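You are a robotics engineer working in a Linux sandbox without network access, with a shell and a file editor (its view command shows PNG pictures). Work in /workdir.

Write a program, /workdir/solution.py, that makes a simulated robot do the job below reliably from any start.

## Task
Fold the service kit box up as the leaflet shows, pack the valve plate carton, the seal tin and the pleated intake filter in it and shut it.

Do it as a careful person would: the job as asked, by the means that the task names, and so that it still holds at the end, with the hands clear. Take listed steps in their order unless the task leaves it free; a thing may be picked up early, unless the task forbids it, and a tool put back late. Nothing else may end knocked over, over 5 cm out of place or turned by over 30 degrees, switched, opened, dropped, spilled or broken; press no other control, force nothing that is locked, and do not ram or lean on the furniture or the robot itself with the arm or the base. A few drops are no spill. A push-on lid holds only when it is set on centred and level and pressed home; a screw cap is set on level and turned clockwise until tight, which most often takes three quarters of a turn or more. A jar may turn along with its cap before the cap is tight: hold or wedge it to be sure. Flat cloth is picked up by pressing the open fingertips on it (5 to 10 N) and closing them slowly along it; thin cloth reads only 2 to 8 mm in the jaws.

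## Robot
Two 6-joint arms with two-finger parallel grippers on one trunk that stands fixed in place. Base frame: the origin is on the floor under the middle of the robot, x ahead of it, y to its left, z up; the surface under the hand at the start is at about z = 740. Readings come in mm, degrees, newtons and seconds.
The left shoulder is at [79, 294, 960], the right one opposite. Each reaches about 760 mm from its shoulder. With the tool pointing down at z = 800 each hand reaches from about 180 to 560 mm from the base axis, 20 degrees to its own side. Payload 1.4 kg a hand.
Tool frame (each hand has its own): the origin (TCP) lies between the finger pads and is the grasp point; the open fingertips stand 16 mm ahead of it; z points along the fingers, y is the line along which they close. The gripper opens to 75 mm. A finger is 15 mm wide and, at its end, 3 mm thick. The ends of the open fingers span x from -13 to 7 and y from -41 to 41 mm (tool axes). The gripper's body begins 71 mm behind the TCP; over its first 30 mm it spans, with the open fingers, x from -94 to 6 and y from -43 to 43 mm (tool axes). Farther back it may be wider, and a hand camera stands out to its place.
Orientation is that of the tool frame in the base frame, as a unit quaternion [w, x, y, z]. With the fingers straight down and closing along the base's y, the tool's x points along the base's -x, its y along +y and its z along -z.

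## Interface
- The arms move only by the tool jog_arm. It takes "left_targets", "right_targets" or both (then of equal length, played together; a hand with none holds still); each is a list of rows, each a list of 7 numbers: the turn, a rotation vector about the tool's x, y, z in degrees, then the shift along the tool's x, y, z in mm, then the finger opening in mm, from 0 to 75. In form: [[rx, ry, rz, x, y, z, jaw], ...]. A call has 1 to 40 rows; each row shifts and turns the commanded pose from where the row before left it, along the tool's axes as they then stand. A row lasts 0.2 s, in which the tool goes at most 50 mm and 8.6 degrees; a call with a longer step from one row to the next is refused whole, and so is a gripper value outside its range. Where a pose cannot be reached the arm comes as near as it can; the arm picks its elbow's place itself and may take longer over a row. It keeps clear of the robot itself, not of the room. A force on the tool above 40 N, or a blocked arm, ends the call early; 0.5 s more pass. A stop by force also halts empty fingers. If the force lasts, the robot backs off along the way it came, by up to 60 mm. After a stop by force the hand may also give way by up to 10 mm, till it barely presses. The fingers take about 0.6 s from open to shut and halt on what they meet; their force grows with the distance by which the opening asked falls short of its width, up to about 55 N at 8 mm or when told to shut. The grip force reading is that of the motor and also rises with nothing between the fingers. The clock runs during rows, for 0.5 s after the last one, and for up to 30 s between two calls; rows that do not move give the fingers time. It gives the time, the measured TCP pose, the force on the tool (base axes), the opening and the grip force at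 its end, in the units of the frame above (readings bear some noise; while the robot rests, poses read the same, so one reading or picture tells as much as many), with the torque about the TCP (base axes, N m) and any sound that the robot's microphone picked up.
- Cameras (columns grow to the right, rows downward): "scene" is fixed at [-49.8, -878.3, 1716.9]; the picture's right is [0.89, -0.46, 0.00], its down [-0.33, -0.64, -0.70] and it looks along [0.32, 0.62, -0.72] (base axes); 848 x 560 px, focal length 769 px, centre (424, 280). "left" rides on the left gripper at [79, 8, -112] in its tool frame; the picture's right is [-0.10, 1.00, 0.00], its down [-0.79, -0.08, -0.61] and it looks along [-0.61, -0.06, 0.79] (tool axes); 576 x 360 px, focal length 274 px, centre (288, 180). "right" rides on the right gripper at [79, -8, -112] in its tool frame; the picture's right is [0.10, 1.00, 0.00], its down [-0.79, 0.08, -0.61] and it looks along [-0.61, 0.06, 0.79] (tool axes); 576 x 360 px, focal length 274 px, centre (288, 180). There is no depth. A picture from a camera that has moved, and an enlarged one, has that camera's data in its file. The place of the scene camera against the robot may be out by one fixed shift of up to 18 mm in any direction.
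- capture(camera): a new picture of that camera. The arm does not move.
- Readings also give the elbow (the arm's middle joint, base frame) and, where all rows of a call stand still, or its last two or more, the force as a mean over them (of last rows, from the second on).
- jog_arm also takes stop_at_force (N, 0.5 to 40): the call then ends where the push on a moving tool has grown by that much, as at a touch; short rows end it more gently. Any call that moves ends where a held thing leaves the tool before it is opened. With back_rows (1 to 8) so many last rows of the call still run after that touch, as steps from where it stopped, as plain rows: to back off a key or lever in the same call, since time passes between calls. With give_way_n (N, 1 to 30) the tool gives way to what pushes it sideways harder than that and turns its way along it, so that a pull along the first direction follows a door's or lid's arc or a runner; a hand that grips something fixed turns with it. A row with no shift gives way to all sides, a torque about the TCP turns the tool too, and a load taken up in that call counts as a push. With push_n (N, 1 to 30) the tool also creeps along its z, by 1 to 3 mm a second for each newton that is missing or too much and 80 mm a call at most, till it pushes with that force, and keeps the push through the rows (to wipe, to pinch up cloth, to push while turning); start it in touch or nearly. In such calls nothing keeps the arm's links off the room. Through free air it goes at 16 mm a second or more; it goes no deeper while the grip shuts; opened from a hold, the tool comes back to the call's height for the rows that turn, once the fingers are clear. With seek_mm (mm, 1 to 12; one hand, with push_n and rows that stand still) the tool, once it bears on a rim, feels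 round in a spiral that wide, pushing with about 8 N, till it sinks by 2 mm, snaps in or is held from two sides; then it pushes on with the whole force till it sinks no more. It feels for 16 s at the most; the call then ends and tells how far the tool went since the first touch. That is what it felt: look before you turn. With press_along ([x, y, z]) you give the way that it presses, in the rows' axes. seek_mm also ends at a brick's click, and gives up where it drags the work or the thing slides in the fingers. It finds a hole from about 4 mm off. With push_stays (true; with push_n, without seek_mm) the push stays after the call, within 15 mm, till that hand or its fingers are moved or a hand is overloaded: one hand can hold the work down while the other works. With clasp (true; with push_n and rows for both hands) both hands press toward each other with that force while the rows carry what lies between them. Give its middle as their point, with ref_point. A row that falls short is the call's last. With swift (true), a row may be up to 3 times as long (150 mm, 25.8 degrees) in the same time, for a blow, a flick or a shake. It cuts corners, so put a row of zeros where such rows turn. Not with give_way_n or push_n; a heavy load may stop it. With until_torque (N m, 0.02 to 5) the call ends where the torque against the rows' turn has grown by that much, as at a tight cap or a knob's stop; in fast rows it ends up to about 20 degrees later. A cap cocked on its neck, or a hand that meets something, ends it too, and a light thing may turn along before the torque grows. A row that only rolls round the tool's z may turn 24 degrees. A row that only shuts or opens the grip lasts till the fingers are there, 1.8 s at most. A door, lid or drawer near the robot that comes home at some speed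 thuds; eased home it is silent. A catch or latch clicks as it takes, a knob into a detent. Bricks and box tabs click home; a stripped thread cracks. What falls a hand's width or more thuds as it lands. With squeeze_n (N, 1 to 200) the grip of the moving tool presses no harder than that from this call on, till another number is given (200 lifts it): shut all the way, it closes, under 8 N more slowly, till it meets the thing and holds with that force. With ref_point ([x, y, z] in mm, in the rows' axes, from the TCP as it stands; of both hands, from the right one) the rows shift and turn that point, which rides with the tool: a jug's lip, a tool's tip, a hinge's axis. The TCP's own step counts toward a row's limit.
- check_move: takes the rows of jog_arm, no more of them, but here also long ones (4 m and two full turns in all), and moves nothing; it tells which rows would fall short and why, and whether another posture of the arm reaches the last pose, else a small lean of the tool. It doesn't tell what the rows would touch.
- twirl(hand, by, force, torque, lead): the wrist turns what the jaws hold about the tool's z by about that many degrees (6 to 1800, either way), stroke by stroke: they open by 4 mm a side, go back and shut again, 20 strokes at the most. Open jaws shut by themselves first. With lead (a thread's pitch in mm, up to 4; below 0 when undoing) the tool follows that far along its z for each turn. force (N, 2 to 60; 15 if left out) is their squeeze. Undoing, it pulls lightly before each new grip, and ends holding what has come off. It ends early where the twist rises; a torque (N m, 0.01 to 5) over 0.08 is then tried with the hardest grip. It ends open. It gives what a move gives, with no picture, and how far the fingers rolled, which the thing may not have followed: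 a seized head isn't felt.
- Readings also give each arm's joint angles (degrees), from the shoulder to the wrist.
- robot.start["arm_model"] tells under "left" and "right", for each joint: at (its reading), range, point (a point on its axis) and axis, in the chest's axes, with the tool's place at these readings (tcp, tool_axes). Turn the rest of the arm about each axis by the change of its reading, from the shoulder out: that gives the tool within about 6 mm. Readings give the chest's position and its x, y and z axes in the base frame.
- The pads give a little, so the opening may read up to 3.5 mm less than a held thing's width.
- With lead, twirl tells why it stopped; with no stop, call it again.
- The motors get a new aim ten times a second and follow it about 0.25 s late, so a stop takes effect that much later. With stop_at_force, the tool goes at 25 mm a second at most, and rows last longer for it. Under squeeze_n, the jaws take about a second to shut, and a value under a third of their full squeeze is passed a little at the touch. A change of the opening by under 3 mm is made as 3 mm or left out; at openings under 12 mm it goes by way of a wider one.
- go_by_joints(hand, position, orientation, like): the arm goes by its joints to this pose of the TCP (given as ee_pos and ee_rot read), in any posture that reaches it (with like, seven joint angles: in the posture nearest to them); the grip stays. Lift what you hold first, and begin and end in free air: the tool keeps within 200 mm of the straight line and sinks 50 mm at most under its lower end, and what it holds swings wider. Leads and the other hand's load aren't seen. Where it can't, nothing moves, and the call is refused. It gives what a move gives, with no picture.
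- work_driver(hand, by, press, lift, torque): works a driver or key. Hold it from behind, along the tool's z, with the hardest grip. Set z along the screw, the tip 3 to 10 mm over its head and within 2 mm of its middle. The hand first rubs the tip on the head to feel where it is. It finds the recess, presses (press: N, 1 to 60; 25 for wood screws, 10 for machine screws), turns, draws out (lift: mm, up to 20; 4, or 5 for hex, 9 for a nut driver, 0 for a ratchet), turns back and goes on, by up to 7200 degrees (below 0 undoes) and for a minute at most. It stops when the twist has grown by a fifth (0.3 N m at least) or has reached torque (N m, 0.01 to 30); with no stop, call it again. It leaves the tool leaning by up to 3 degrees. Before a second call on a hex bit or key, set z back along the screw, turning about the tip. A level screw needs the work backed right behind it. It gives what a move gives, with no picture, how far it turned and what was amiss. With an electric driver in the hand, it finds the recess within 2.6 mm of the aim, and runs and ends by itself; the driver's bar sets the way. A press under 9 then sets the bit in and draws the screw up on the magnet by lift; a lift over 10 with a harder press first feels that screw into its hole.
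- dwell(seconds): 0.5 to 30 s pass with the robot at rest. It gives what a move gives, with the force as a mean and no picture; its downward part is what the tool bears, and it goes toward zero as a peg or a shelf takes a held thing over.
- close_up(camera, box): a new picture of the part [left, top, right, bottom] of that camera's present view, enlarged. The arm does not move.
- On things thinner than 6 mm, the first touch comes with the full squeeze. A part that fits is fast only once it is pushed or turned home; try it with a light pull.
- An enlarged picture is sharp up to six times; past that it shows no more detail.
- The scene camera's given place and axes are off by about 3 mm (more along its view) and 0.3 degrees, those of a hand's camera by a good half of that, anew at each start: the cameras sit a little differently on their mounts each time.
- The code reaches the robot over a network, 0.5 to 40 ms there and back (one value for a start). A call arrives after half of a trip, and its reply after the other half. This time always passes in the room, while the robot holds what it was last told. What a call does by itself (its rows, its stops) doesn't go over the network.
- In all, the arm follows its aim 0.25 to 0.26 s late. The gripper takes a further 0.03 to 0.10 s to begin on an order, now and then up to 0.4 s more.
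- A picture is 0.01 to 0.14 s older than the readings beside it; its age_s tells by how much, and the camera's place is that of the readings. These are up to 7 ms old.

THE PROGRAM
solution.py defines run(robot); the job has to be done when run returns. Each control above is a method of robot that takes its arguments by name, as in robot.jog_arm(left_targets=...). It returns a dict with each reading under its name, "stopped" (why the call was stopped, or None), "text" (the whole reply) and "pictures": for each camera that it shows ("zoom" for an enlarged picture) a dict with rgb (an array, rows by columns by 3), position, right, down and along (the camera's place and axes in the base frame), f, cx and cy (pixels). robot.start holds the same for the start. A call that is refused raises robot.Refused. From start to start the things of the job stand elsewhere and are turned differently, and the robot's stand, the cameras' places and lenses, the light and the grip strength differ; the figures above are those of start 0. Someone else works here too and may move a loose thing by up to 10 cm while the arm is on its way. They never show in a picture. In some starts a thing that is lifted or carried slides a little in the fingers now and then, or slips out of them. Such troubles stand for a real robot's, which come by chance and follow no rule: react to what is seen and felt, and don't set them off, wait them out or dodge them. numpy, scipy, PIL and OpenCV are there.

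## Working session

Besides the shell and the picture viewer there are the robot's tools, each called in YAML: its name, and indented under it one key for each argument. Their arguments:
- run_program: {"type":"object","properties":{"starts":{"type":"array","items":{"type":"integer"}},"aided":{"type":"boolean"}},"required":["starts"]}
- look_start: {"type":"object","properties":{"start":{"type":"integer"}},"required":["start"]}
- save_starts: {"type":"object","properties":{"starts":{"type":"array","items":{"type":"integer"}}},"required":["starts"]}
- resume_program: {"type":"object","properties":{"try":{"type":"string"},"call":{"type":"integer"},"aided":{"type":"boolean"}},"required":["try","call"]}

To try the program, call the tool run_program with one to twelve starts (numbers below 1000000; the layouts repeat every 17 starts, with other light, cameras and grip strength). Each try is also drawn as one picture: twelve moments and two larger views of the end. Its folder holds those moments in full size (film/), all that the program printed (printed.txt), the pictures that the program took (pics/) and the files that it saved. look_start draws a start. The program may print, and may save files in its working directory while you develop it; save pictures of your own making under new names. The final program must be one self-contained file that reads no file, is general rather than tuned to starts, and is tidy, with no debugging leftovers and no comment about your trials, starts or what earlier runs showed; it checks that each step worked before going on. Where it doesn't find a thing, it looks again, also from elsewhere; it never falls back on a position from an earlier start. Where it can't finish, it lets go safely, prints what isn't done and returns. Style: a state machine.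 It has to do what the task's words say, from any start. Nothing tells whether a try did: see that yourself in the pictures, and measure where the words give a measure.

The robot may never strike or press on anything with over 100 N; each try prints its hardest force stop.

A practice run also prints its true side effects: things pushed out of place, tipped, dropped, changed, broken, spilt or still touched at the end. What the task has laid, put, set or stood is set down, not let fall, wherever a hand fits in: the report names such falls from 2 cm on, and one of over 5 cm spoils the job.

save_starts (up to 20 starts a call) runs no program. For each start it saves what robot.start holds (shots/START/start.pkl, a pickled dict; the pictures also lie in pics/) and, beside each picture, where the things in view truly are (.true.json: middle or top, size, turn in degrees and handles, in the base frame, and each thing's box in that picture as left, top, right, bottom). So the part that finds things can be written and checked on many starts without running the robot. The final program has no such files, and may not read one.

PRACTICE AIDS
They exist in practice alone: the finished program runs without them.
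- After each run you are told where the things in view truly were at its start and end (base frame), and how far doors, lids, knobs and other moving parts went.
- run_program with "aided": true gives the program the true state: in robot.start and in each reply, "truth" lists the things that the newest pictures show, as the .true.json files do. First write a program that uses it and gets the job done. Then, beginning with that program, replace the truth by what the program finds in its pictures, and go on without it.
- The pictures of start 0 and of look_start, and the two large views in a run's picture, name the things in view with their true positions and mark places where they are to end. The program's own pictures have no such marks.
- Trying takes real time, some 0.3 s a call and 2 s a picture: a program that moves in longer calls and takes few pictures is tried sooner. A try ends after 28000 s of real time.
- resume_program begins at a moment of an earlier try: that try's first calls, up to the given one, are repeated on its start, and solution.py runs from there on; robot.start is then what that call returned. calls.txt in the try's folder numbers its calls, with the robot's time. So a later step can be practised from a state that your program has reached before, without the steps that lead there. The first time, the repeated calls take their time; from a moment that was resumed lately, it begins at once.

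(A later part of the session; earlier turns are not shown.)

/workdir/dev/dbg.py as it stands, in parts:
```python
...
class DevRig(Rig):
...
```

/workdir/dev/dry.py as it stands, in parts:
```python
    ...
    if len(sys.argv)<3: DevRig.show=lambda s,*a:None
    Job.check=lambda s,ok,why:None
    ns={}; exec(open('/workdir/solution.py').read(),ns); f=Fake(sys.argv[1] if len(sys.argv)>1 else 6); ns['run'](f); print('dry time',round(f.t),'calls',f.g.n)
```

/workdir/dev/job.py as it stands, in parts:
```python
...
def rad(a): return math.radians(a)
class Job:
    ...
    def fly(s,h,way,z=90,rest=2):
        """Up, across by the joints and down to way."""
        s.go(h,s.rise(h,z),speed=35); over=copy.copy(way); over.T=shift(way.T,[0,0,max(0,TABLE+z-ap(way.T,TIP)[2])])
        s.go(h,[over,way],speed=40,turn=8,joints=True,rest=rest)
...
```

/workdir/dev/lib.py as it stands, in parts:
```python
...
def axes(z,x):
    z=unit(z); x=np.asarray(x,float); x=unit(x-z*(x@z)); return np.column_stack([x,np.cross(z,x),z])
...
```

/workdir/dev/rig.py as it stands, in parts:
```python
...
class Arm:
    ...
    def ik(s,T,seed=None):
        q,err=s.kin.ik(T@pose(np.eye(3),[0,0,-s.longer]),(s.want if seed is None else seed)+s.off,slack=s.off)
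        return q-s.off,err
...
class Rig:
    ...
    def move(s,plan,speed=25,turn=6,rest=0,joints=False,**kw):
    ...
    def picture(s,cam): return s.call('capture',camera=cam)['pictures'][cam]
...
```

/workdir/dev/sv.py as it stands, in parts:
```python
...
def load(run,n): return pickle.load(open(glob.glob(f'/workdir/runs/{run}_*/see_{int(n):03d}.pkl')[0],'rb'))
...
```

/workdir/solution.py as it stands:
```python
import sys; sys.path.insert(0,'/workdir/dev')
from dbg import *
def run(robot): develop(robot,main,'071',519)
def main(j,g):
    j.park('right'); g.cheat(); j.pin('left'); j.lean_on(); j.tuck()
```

```bash
cd /workdir && sed -i 's/    Job.check=lambda s,ok,why:None/    Job.check=lambda s,ok,why:None; DevRig.cheat=lambda s:None/' dev/dry.py && python dev/dry.py 6
```

```text
   !! 531 {'right limit': (4, array([-22.,  47.,  76.,  86.,  40., -43.]))}
dry time 52 calls 551
```

resume_program:
  try: "071_start6"
  call: 519
  aided: true

```text
start 6: the program ran to its end; ended at 815 s after 32 calls; force stops 0; side effects: none; picture: runs/073_start6/film.png
truly, at the start (base frame, mm): service kit box middle [384.0, -87.0, 741.0], turned 168.0 degrees; valve plate carton middle [414.0, -471.0, 749.0], turned 103.0 degrees; service kit box inside top [383.0, -89.0, 743.0], turned 168.0 degrees; seal tin middle [338.0, 272.0, 750.0], turned 96.0 degrees; pleated intake filter middle [457.0, 211.0, 751.0], turned 125.0 degrees; service kit box lid middle [345.0, -270.0, 741.0], turned to 0.0 degrees (shut 90.0, open 0.0); service kit box back wall middle [364.0, -181.0, 741.0], turned to -0.0 degrees (shut 90.0, open 0.0); service kit box right front ear middle [295.0, 31.0, 741.0], turned to -0.0 degrees (shut 90.0, open 0.0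); service kit box right lid wing middle [247.0, -252.0, 741.0], turned to 0.0 degrees (shut 90.0, open 0.0); service kit box right back ear middle [256.0, -158.0, 741.0], turned to 0.0 degrees (shut 90.0, open 0.0); service kit box inner wall middle [414.0, 60.0, 741.0], turned to 0.0 degrees (shut 90.0, open 0.0); service kit box wall top middle [409.0, 33.0, 741.0], turned to -0.0 degrees (shut 90.0, open 0.0); service kit box lid flap middle [328.0, -354.0, 741.0], turned to 0.0 degrees (shut 90.0, open 0.0); service kit box left lid wing middle [443.0, -293.0, 741.0], turned to 0.0 degrees (shut 90.0, open 0.0); service kit box front wall middle [403.0, 7.0, 741.0], turned to -0.0 degrees (shut 90.0, open 0.0); service kit box left back ear middle [472.0, -203.0, 741.0], turned to 0.0 degrees (shut 90.0, open 0.0)
truly, at the end (base frame, mm): service kit box middle [391.0, -15.0, 741.0], turned 180.0 degrees; valve plate carton middle [414.0, -471.0, 749.0], turned 103.0 degrees; service kit box inside top [391.0, -16.0, 743.0], turned 180.0 degrees; seal tin middle [338.0, 272.0, 750.0], turned 96.0 degrees; pleated intake filter middle [457.0, 211.0, 751.0], turned 125.0 degrees; service kit box back wall middle [391.0, -87.0, 766.0], turned to 87.4 degrees (shut 90.0, open 0.0); service kit box wall top middle [391.0, 54.0, 789.0], turned to 91.0 degrees (shut 90.0, open 0.0); service kit box left back ear middle [450.0, -83.0, 766.0], turned to 89.4 degrees (shut 90.0, open 0.0); service kit box lid middle [391.0, -22.0, 790.0], turned to 92.2 degrees (shut 90.0, open 0.0); service kit box right back ear middle [331.0, -83.0, 766.0], turned to 89.4 degrees (shut 90.0, open 0.0); service kit box lid flap middle [391.0, 46.0, 771.0], turned to 87.2 degrees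 (shut 90.0, open 0.0); service kit box inner wall middle [391.0, 50.0, 766.0], turned to 88.3 degrees (shut 90.0, open 0.0); service kit box front wall middle [391.0, 57.0, 766.0], turned to 89.4 degrees (shut 90.0, open 0.0); service kit box right lid wing middle [311.0, -19.0, 772.0], turned to 98.7 degrees (shut 90.0, open 0.0); service kit box left lid wing middle [470.0, -19.0, 772.0], turned to 98.7 degrees (shut 90.0, open 0.0); service kit box right side middle [304.0, -15.0, 766.0], turned to 89.8 degrees (shut 90.0, open 0.0)
truly, parts that move: service kit box lid turns from 90 (shut) to 0 (open) degrees: 0 at the start, -0.5 to 92.2 on the way, 92.2 at the end; service kit box back wall turns from 90 (shut) to 0 (open) degrees: -0 at the start, -0 to 90.6 on the way, 87.4 at the end; service kit box right front ear turns from 90 (shut) to 0 (open) degrees: -0 at the start, -0 to -0 on the way, -0 at the end; service kit box right lid wing turns from 90 (shut) to 0 (open) degrees: 0 at the start, 0 to 99.5 on the way, 98.7 at the end; service kit box right back ear turns from 90 (shut) to 0 (open) degrees: 0 at the start, 0 to 90.2 on the way, 89.4 at the end; service kit box inner wall turns from 90 (shut) to 0 (open) degrees: 0 at the start, 0 to 88.6 on the way, 88.3 at the end; service kit box wall top turns from 90 (shut) to 0 (open) degrees: -0 at the start, -0 to 91 on the way, 91 at the end; service kit box lid flap turns from 90 (shut) to 0 (open) degrees: 0 at the start, 0 to 96.2 on the way, 87.2 at the end
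pin #530 l[  3 -65  46] e[ 3 -1 -7] ff[  0   3 -18] g0 | 392 -28 741 -179.0 front=90 top=91 inner=88 back=27 flap=54 side+=90 side-=90 fear+=90 fear-=90 bear+=90 bear-=88 wing+=100 wing-=100
behind #532 r[  7 294  15] e[ 7  4 -3] ff[0 0 0] g57 | 392 -28 741 -179.0 
in #533 r[-1 69 40] e[-1 -3  4] ff[ 0 -6 -1] g57 | 392 -28 744 -179.0 back=91 lid=40 bear-=90
roll #534 r[ 0 72 32] e[ 0 -1 -3] ff[ 0 -3 -4] g57 | 392 -28 741 -179.0 lid=56
unpinned #535 r[ 0 72 32] e[ 0 -1 -3] ff[ 0 -3 -4] g57 | 392 -28 741 -179.0 
on lid #538 l[  9 -78  98] e[ 1  1 -1] ff[0 0 0] g45 | 392 -28 741 -179.0 lid=63
push #539 l[  8 -53  85] e[ 0  0 -5] ff[0 3 0] g45 r[ 0 72 30] e[ 0 -1 -5] ff[ 0 -5 -4] g57 | 392 -28 741 -179.0 back=88 lid=66 flap=94
in #541 l[  8 -51  86] e[ 0  2 -4] ff[0 3 3] g45 r[ 0 73 30] e[ 0  0 -5] ff[ 0 -5 -4] g57 | 392 -28 741 -179.0 flap=96
down #543 l[  8 -55  60] e[0 0 1] ff[ 0  3 -2] g45 r[ 0 73 28] e[ 0  0 -7] ff[ 0 -5 -4] g57 | 392 -28 741 -179.0 lid=82 flap=92
open #545 l[  8 -73  51] e[  0   5 -10] ff[ 0  0 -2] g45 | 391 -17 742 180.0 lid=88 flap=90
down #546 l[  5 -76  49] e[-3 -2 -1] ff[ 0  0 -8] g45 | 391 -15 741 180.0 lid=92 flap=87
off #548 r[ -3 111  81] e[-3  1 -1] ff[0 0 0] g57 | 391 -15 741 180.0 
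off #549 l[  4 -51 133] e[-4  0 -7] ff[0 0 0] g45 | 391 -15 741 180.0 
later #550 l[  8 -54 135] e[ 0 -2 -5] ff[0 0 0] g45 | 391 -15 741 180.0
```

View /workdir/runs/073_start6/film.png

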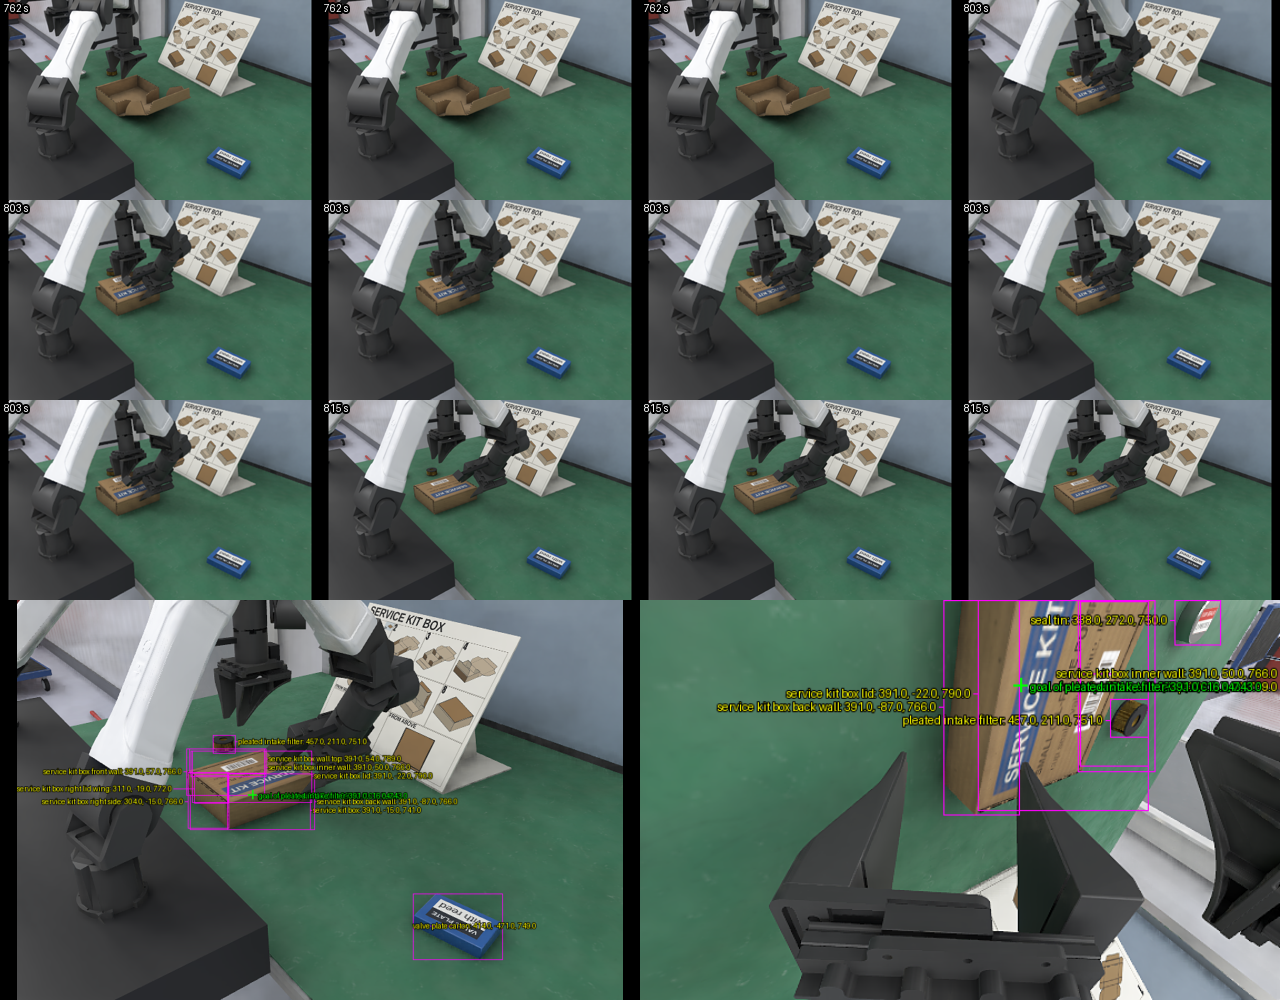

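```bash
cd /workdir && cp dev/job.py bak/job_073.py
```

```text
(no output)
```

```bash
cd /workdir && cat > dev/lay.py <<'EOF'
import json,glob,pickle,numpy as np
for st in range(17):
    T={}
    for f in glob.glob(f'/workdir/shots/{st}/pics/*.true.json'):
        for t in json.load(open(f))['things']: T.setdefault(t['name'],dict(t,cams=''))['cams']+=f.split('_')[-1][0]
    o=f'{st:2d}'
    for n in ('service kit box','valve plate carton','seal tin','pleated intake filter'):
        t=T.get(n); o+=f" | {t['centre'][0]:.0f},{t['centre'][1]:.0f},{t['yaw']:.0f} {t['cams']}" if t else ' | -'
    print(o,[n for n in T if 'service kit' not in n and n not in('valve plate carton','seal tin','pleated intake filter')], pickle.load(open(f'/workdir/shots/{st}/start.pkl','rb'))['pictures']['scene']['position'])
EOF
python dev/lay.py; cat mont.py; python mont.py v/all.png 4 480 $(for i in 0 1 2 3 4 5 7 8 9 10 11 12 13 14 15 16; do echo shots/$i/pics/000_scene.png; done)
```

```text
 0 | 354,42,173 srl | 424,-407,165 srl | - | 465,257,-92 srl [] [ -49.8 -878.3 1716.9]
 1 | 353,-59,165 srl | 449,-418,100 srl | 325,203,-12 srl | 482,158,-19 srl [] [ 139.8  660.  1125. ]
 2 | 328,17,-162 srl | 322,-381,70 srl | 227,267,28 srl | 412,248,58 srl [] [ 120.1  746.9 1091.5]
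 3 | 418,14,-178 srl | 608,-255,-49 srl | 483,266,86 srl | 422,343,15 srl [] [ -20.6 1219.1 1914.6]
 4 | 529,46,-164 srl | 410,-447,-93 srl | 461,317,-37 srl | 580,330,173 srl [] [ 178.4  157.9 1854.3]
 5 | 403,43,177 srl | 317,-491,-99 srl | 386,296,155 srl | 474,399,150 srl [] [  83.3 1087.2 1536. ]
 6 | 384,-87,168 srl | 414,-471,103 srl | 338,272,96 srl | 457,211,125 srl [] [ -41.3 -791.4 1230.3]
 7 | 354,-6,158 srl | 268,-383,-140 srl | 272,253,45 srl | 493,283,-54 srl [] [ -13.4 -622.5 1552.9]
 8 | 467,-16,166 srl | 529,-448,149 srl | 359,323,-147 srl | 512,214,-92 srl [] [ 239.8 -321.4 1757.7]
 9 | 318,-4,164 srl | 433,-431,-84 srl | 223,225,145 srl | 423,209,-81 srl [] [ 237.9 1159.7 1914.4]
10 | 280,-128,-179 srl | 223,-487,178 srl | 355,180,101 srl | 445,178,-106 srl [] [-181.3 -160.5 2097.4]
11 | 397,-147,-31 srl | 313,-492,-112 srl | 488,253,-161 srl | 261,148,-36 srl [] [  13.9  -43.3 1767.7]
12 | 389,83,180 srl | 466,-392,-173 srl | 345,322,12 srl | 435,335,116 srl [] [  77.3  -42.9 1748.5]
13 | 315,-67,-6 srl | 510,-363,-6 srl | 539,183,-40 srl | 357,286,142 srl [] [  82.    45.5 2074.6]
14 | 420,-27,-153 srl | 523,-523,-40 srl | 357,250,-17 srl | 434,339,108 srl [] [   6.7 -776.1 1412.5]
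15 | 455,34,154 srl | 340,-411,-173 srl | 300,337,-147 srl | 535,376,-46 srl [] [ 129.3 -137.4 1811.6]
16 | 459,-34,-178 srl | 540,-422,66 srl | 525,221,13 srl | 608,147,64 srl [] [ 220.5 -215.  1727.2]
#!/usr/bin/env python3
"""mont.py out.png cols width files...  -> montage"""
import sys,os
from PIL import Image, ImageDraw
import numpy as np
out,cols,w=sys.argv[1],int(sys.argv[2]),int(sys.argv[3]); fs=sys.argv[4:]
ims=[]
for f in fs:
    im=Image.open(f).convert('RGB'); im=im.resize((w,int(im.height*w/im.width)),Image.LANCZOS)
    g=float(os.environ.get('G','1'))
    if g!=1: im=Image.fromarray((255*(np.asarray(im)/255.)**g).astype('uint8'))
    ImageDraw.Draw(im).text((3,3),os.path.basename(f),fill=(255,255,0)); ims.append(im)
h=max(i.height for i in ims); rows=(len(ims)+cols-1)//cols
M=Image.new('RGB',(w*cols,h*rows))
for i,im in enumerate(ims): M.paste(im,((i%cols)*w,(i//cols)*h))
M.save(out)
```

View /workdir/v/all.png

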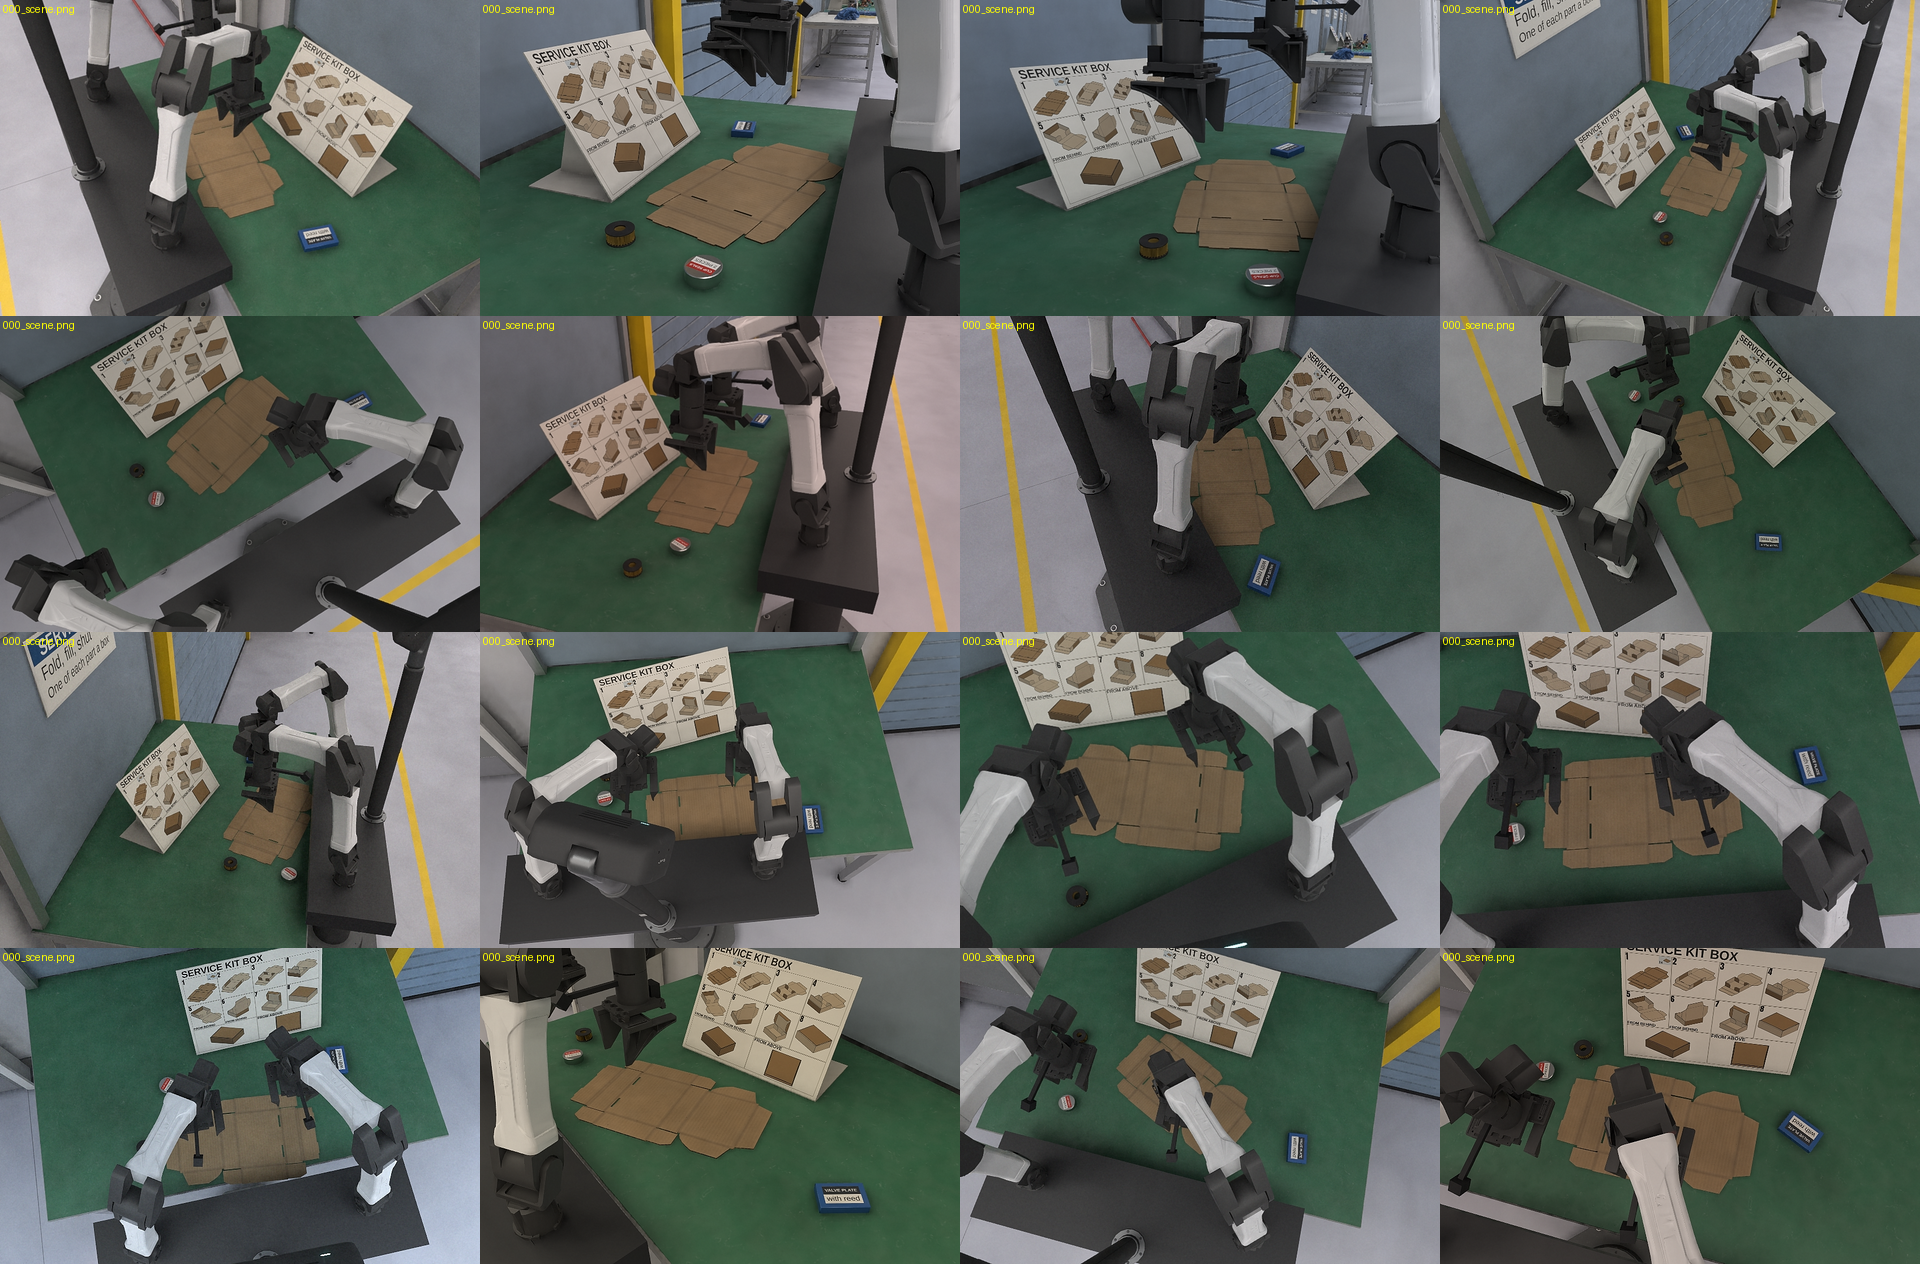

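```bash
cd /workdir && python mont.py v/all.png 4 480 $(for i in 0 1 3 4 9 10 11 13 15 16; do echo shots/$i/pics/000_left.png shots/$i/pics/000_right.png; done); python - <<'EOF'
import pickle
for st in range(17):
    s=pickle.load(open(f'/workdir/shots/{st}/start.pkl','rb')); print(st,s['left_ee_pos'],s['right_ee_pos'],s['chest position'],s['pictures']['left']['f'],s['pictures']['left']['rgb'].shape,s['arm_model']['left']['point'][0])
EOF
```

```text
0 [345.2, 191.6, 969.8] [318.6, -98.1, 950.3] [-0.0, -0.0, 960.1] 274.3 (360, 576, 3) [60.0, 300.0, -40.9]
1 [264.7, 60.1, 1007.5] [353.0, -173.5, 950.3] [0.2, -0.1, 960.0] 274.3 (360, 576, 3) [60.0, 300.0, -40.9]
2 [327.7, 221.5, 949.7] [255.8, -86.6, 999.0] [0.2, -0.2, 960.1] 274.3 (360, 576, 3) [60.0, 300.0, -40.9]
3 [293.4, 158.3, 1006.3] [257.7, -78.7, 989.5] [0.1, -0.1, 960.1] 274.3 (360, 576, 3) [60.0, 300.0, -40.9]
4 [245.0, 485.0, 1013.5] [310.8, -118.9, 950.6] [-0.1, 0.1, 960.0] 274.3 (360, 576, 3) [60.0, 300.0, -40.9]
5 [339.4, 198.7, 969.4] [325.5, -71.5, 949.6] [-0.1, 0.1, 960.2] 274.3 (360, 576, 3) [60.0, 300.0, -40.9]
6 [310.5, 120.7, 988.9] [326.7, -220.1, 992.0] [-0.0, -0.0, 959.9] 274.3 (360, 576, 3) [60.0, 300.0, -40.9]
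7 [303.6, 136.2, 993.1] [261.6, -75.7, 992.9] [-0.0, -0.1, 959.9] 274.3 (360, 576, 3) [60.0, 300.0, -40.9]
8 [382.0, 201.9, 951.4] [258.7, -76.5, 995.5] [-0.0, 0.0, 960.0] 274.3 (360, 576, 3) [60.0, 300.0, -40.9]
9 [300.0, 145.8, 1001.8] [312.7, -111.8, 951.3] [0.0, -0.2, 960.0] 274.3 (360, 576, 3) [60.0, 300.0, -40.9]
10 [270.5, 38.6, 951.5] [286.7, -270.8, 949.5] [0.1, -0.1, 960.0] 274.3 (360, 576, 3) [60.0, 300.0, -40.9]
11 [325.4, 82.8, 951.3] [365.0, -237.4, 950.9] [0.2, -0.1, 960.0] 274.3 (360, 576, 3) [60.0, 300.0, -40.9]
12 [335.1, 210.6, 950.0] [320.5, -88.6, 950.1] [0.0, -0.0, 960.1] 274.3 (360, 576, 3) [60.0, 300.0, -40.9]
13 [318.2, 93.5, 952.2] [360.6, -158.7, 950.8] [-0.0, -0.1, 960.1] 274.3 (360, 576, 3) [60.0, 300.0, -40.9]
14 [254.2, 93.4, 999.2] [308.6, -125.1, 974.6] [0.2, 0.2, 960.0] 274.3 (360, 576, 3) [60.0, 300.0, -40.9]
15 [312.4, 241.4, 986.6] [266.2, -53.0, 951.4] [0.0, -0.2, 959.9] 274.3 (360, 576, 3) [60.0, 300.0, -40.9]
16 [306.1, 131.7, 949.9] [308.0, -130.0, 992.8] [-0.2, 0.0, 960.0] 274.3 (360, 576, 3) [60.0, 300.0, -40.9]
```

View /workdir/v/all.png

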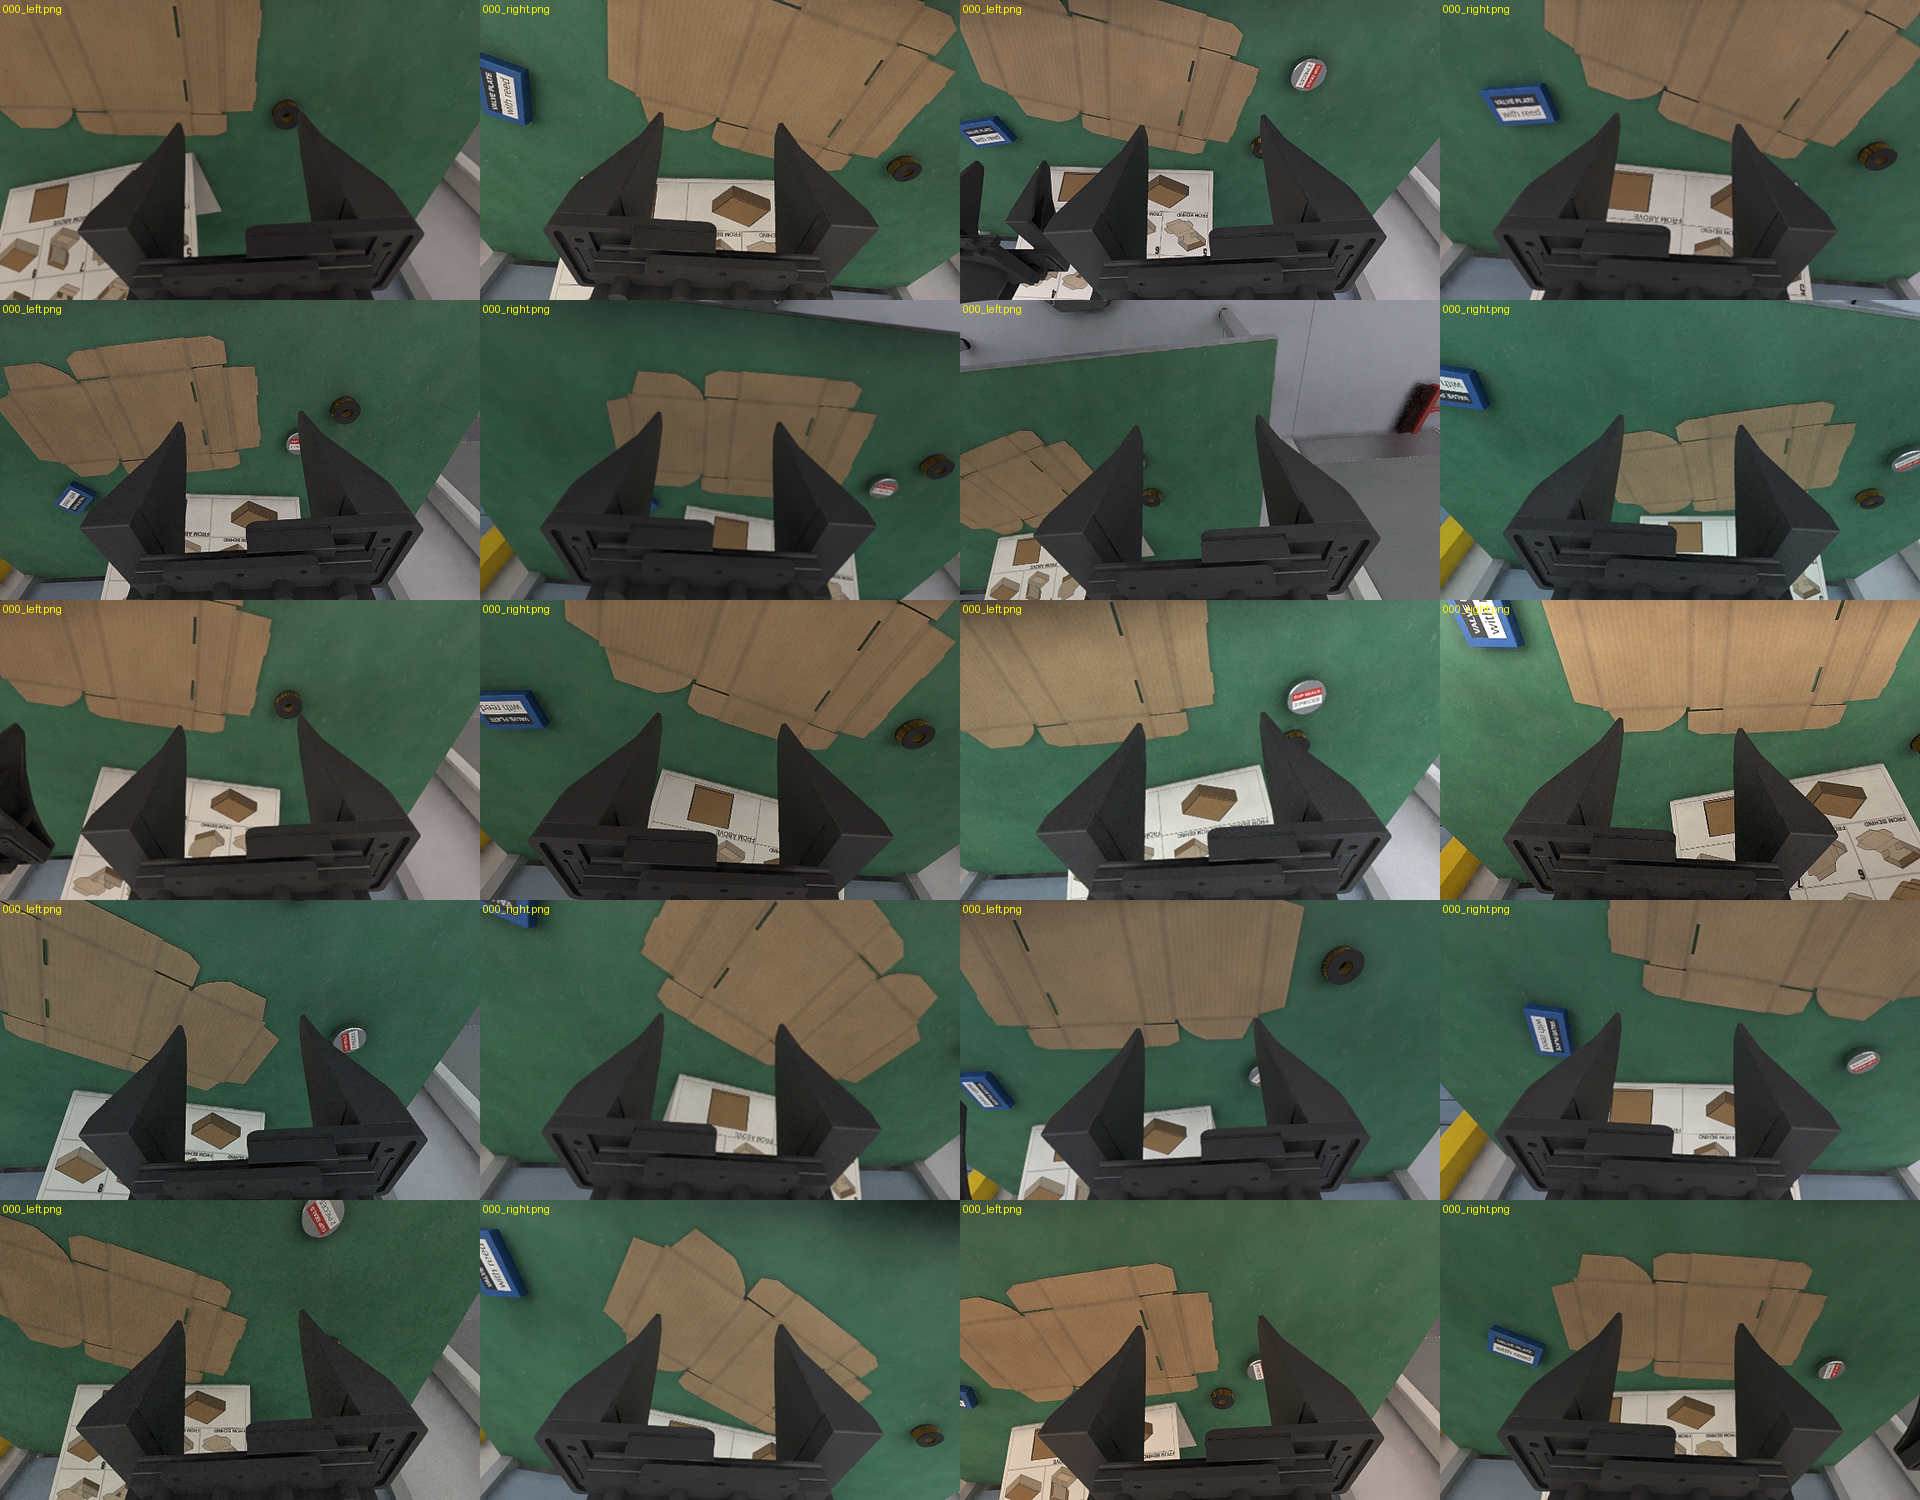

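```bash
cd /workdir && ls runs/*/see_*.pkl | wc -l; cat > /tmp/reach.py <<'EOF'
import sys; sys.path.insert(0,'/workdir/dev')
from rig import *
st=pickle.load(open('/workdir/shots/0/start.pkl','rb'))
class R: start=st
g=Rig(R)
for z in (200,260,300):
  for x in (260,300,380):
    print(z,x,[ (p, g.arm['left'].ik(at(rv([0,-p,0])@axes([0,0,-1],[-1,0,0]),[x,200,740+z]),np.array([-20,35,75,60,90,0.]))[0].round()[1:4].tolist()) for p in (-20,-10,0,15)])
EOF
python /tmp/reach.py; python - <<'EOF'
import pickle
st=pickle.load(open('/workdir/shots/0/start.pkl','rb')); print(st['arm_model']['left']); print(st.keys())
EOF
```

```text
168
200 260 [(-20, [17.0, 97.0, 85.0]), (-10, [8.0, 104.0, 78.0]), (0, [-2.0, 111.0, 71.0]), (15, [-15.0, 122.0, 60.0])]
200 300 [(-20, [25.0, 85.0, 88.0]), (-10, [16.0, 94.0, 80.0]), (0, [7.0, 103.0, 71.0]), (15, [-7.0, 116.0, 58.0])]
200 380 [(-20, [48.0, 47.0, 88.0]), (-10, [34.0, 67.0, 88.0]), (0, [23.0, 81.0, 76.0]), (15, [9.0, 99.0, 58.0])]
260 260 [(-20, [17.0, 82.0, 88.0]), (-10, [7.0, 90.0, 88.0]), (0, [-1.0, 97.0, 84.0]), (15, [-15.0, 108.0, 74.0])]
260 300 [(-20, [27.0, 67.0, 88.0]), (-10, [16.0, 79.0, 88.0]), (0, [7.0, 88.0, 85.0]), (15, [-7.0, 102.0, 72.0])]
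260 380 [(-20, [51.0, 17.0, 88.0]), (-10, [41.0, 38.0, 88.0]), (0, [25.0, 65.0, 88.0]), (15, [9.0, 85.0, 71.0])]
300 260 [(-20, [21.0, 62.0, 88.0]), (-10, [10.0, 76.0, 88.0]), (0, [1.0, 85.0, 88.0]), (15, [-12.0, 97.0, 82.0])]
300 300 [(-20, [40.0, 11.0, 88.0]), (-10, [20.0, 62.0, 88.0]), (0, [9.0, 76.0, 88.0]), (15, [-5.0, 90.0, 81.0])]
300 380 [(-20, [41.0, 22.0, 86.0]), (-10, [45.0, 13.0, 88.0]), (0, [32.0, 42.0, 88.0]), (15, [12.0, 73.0, 81.0])]
{'at': [18.44, 16.3, 0.0, 88.15, 75.48, 90.32, 17.79], 'range': [[-148.0, 173.0], [-88.0, 118.0], [0.0, 0.0], [2.0, 175.0], [-88.0, 88.0], [2.0, 178.0], [-118.0, 118.0]], 'point': [[60.0, 300.0, -40.9], [79.0, 293.6, 0.0], [79.0, 293.6, 0.0], [149.2, 270.2, 253.4], [388.5, 190.4, 250.4], [426.1, 177.9, 176.4], [388.7, 190.6, 141.1]], 'axis': [[0.0, 0.0, -1.0], [0.3164, 0.9486, 0.0], [0.0, 0.0, 0.0], [0.3164, 0.9486, 0.0], [0.3164, 0.9486, 0.0], [0.9486, -0.3164, 0.0013], [-0.003, -0.0049, 1.0]], 'slides': [False, False, False, False, False, False, False], 'tcp': [345.1, 191.7, 10.0], 'tool_axes': [[-0.9999, 0.0114, -0.0029], [0.0114, 0.9999, 0.005], [0.003, 0.0049, -1.0]]}
dict_keys(['stopped', 'text', 'clock', 'left_ee_pos', 'left_ee_rot', 'left_force', 'left_torque', 'left_finger_gap', 'left_finger_force', 'left_joint angles', 'left_elbow', 'right_ee_pos', 'right_ee_rot', 'right_force', 'right_torque', 'right_finger_gap', 'right_finger_force', 'right_joint angles', 'right_elbow', 'chest position', 'chest axes', 'pictures', 'arm_model'])
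```

```bash
cd /workdir && cat > solution.py <<'EOF'
import sys; sys.path.insert(0,'/workdir/dev')
from dbg import *
def run(robot):
    g=DevRig(robot); j=Job(g); g.job=j; pics=[(h,robot.start['pictures'][h]) for h in H]
    W=lambda h,x,z,p:Way(at(rv([0,-p,0])@axes([0,0,-1],[-1,0,0]),[x,230*(1-2*H.index(h)),TABLE+z]))
    for x,z,p in ((255,245,0),(360,265,22)):
        g.move({h:W(h,x,z,p) for h in H},speed=45,turn=8,joints=True,rest=2)
        for h in H: pics.append((h,g.picture(h)))
    for n in ('seal tin','pleated intake filter','valve plate carton'):
        if n not in g.truth: continue
        p=np.array(g.truth[n]['centre']); h=H[int(p[1]<0)]; d=p[:2]-g.arm[h].kin.P[0,:2]; r=np.linalg.norm(d); d=np.r_[d/r,0]; t=rad(np.interp(r,[200,260,440,570],[-15,0,0,22]))
        try: j.fly(h,Way(at(axes(d*math.sin(t)-[0,0,math.cos(t)],-d),p+[0,0,65]))); pics.append((h,g.picture(h)))
        except Trouble as e: print(e)
    start={k:v for k,v in robot.start.items() if k!='pictures'}; start['pictures']=dict(robot.start['pictures'])
    pickle.dump((start,pics,g.truth),open('survey.pkl','wb'))
EOF
```

```text
(no output)
```

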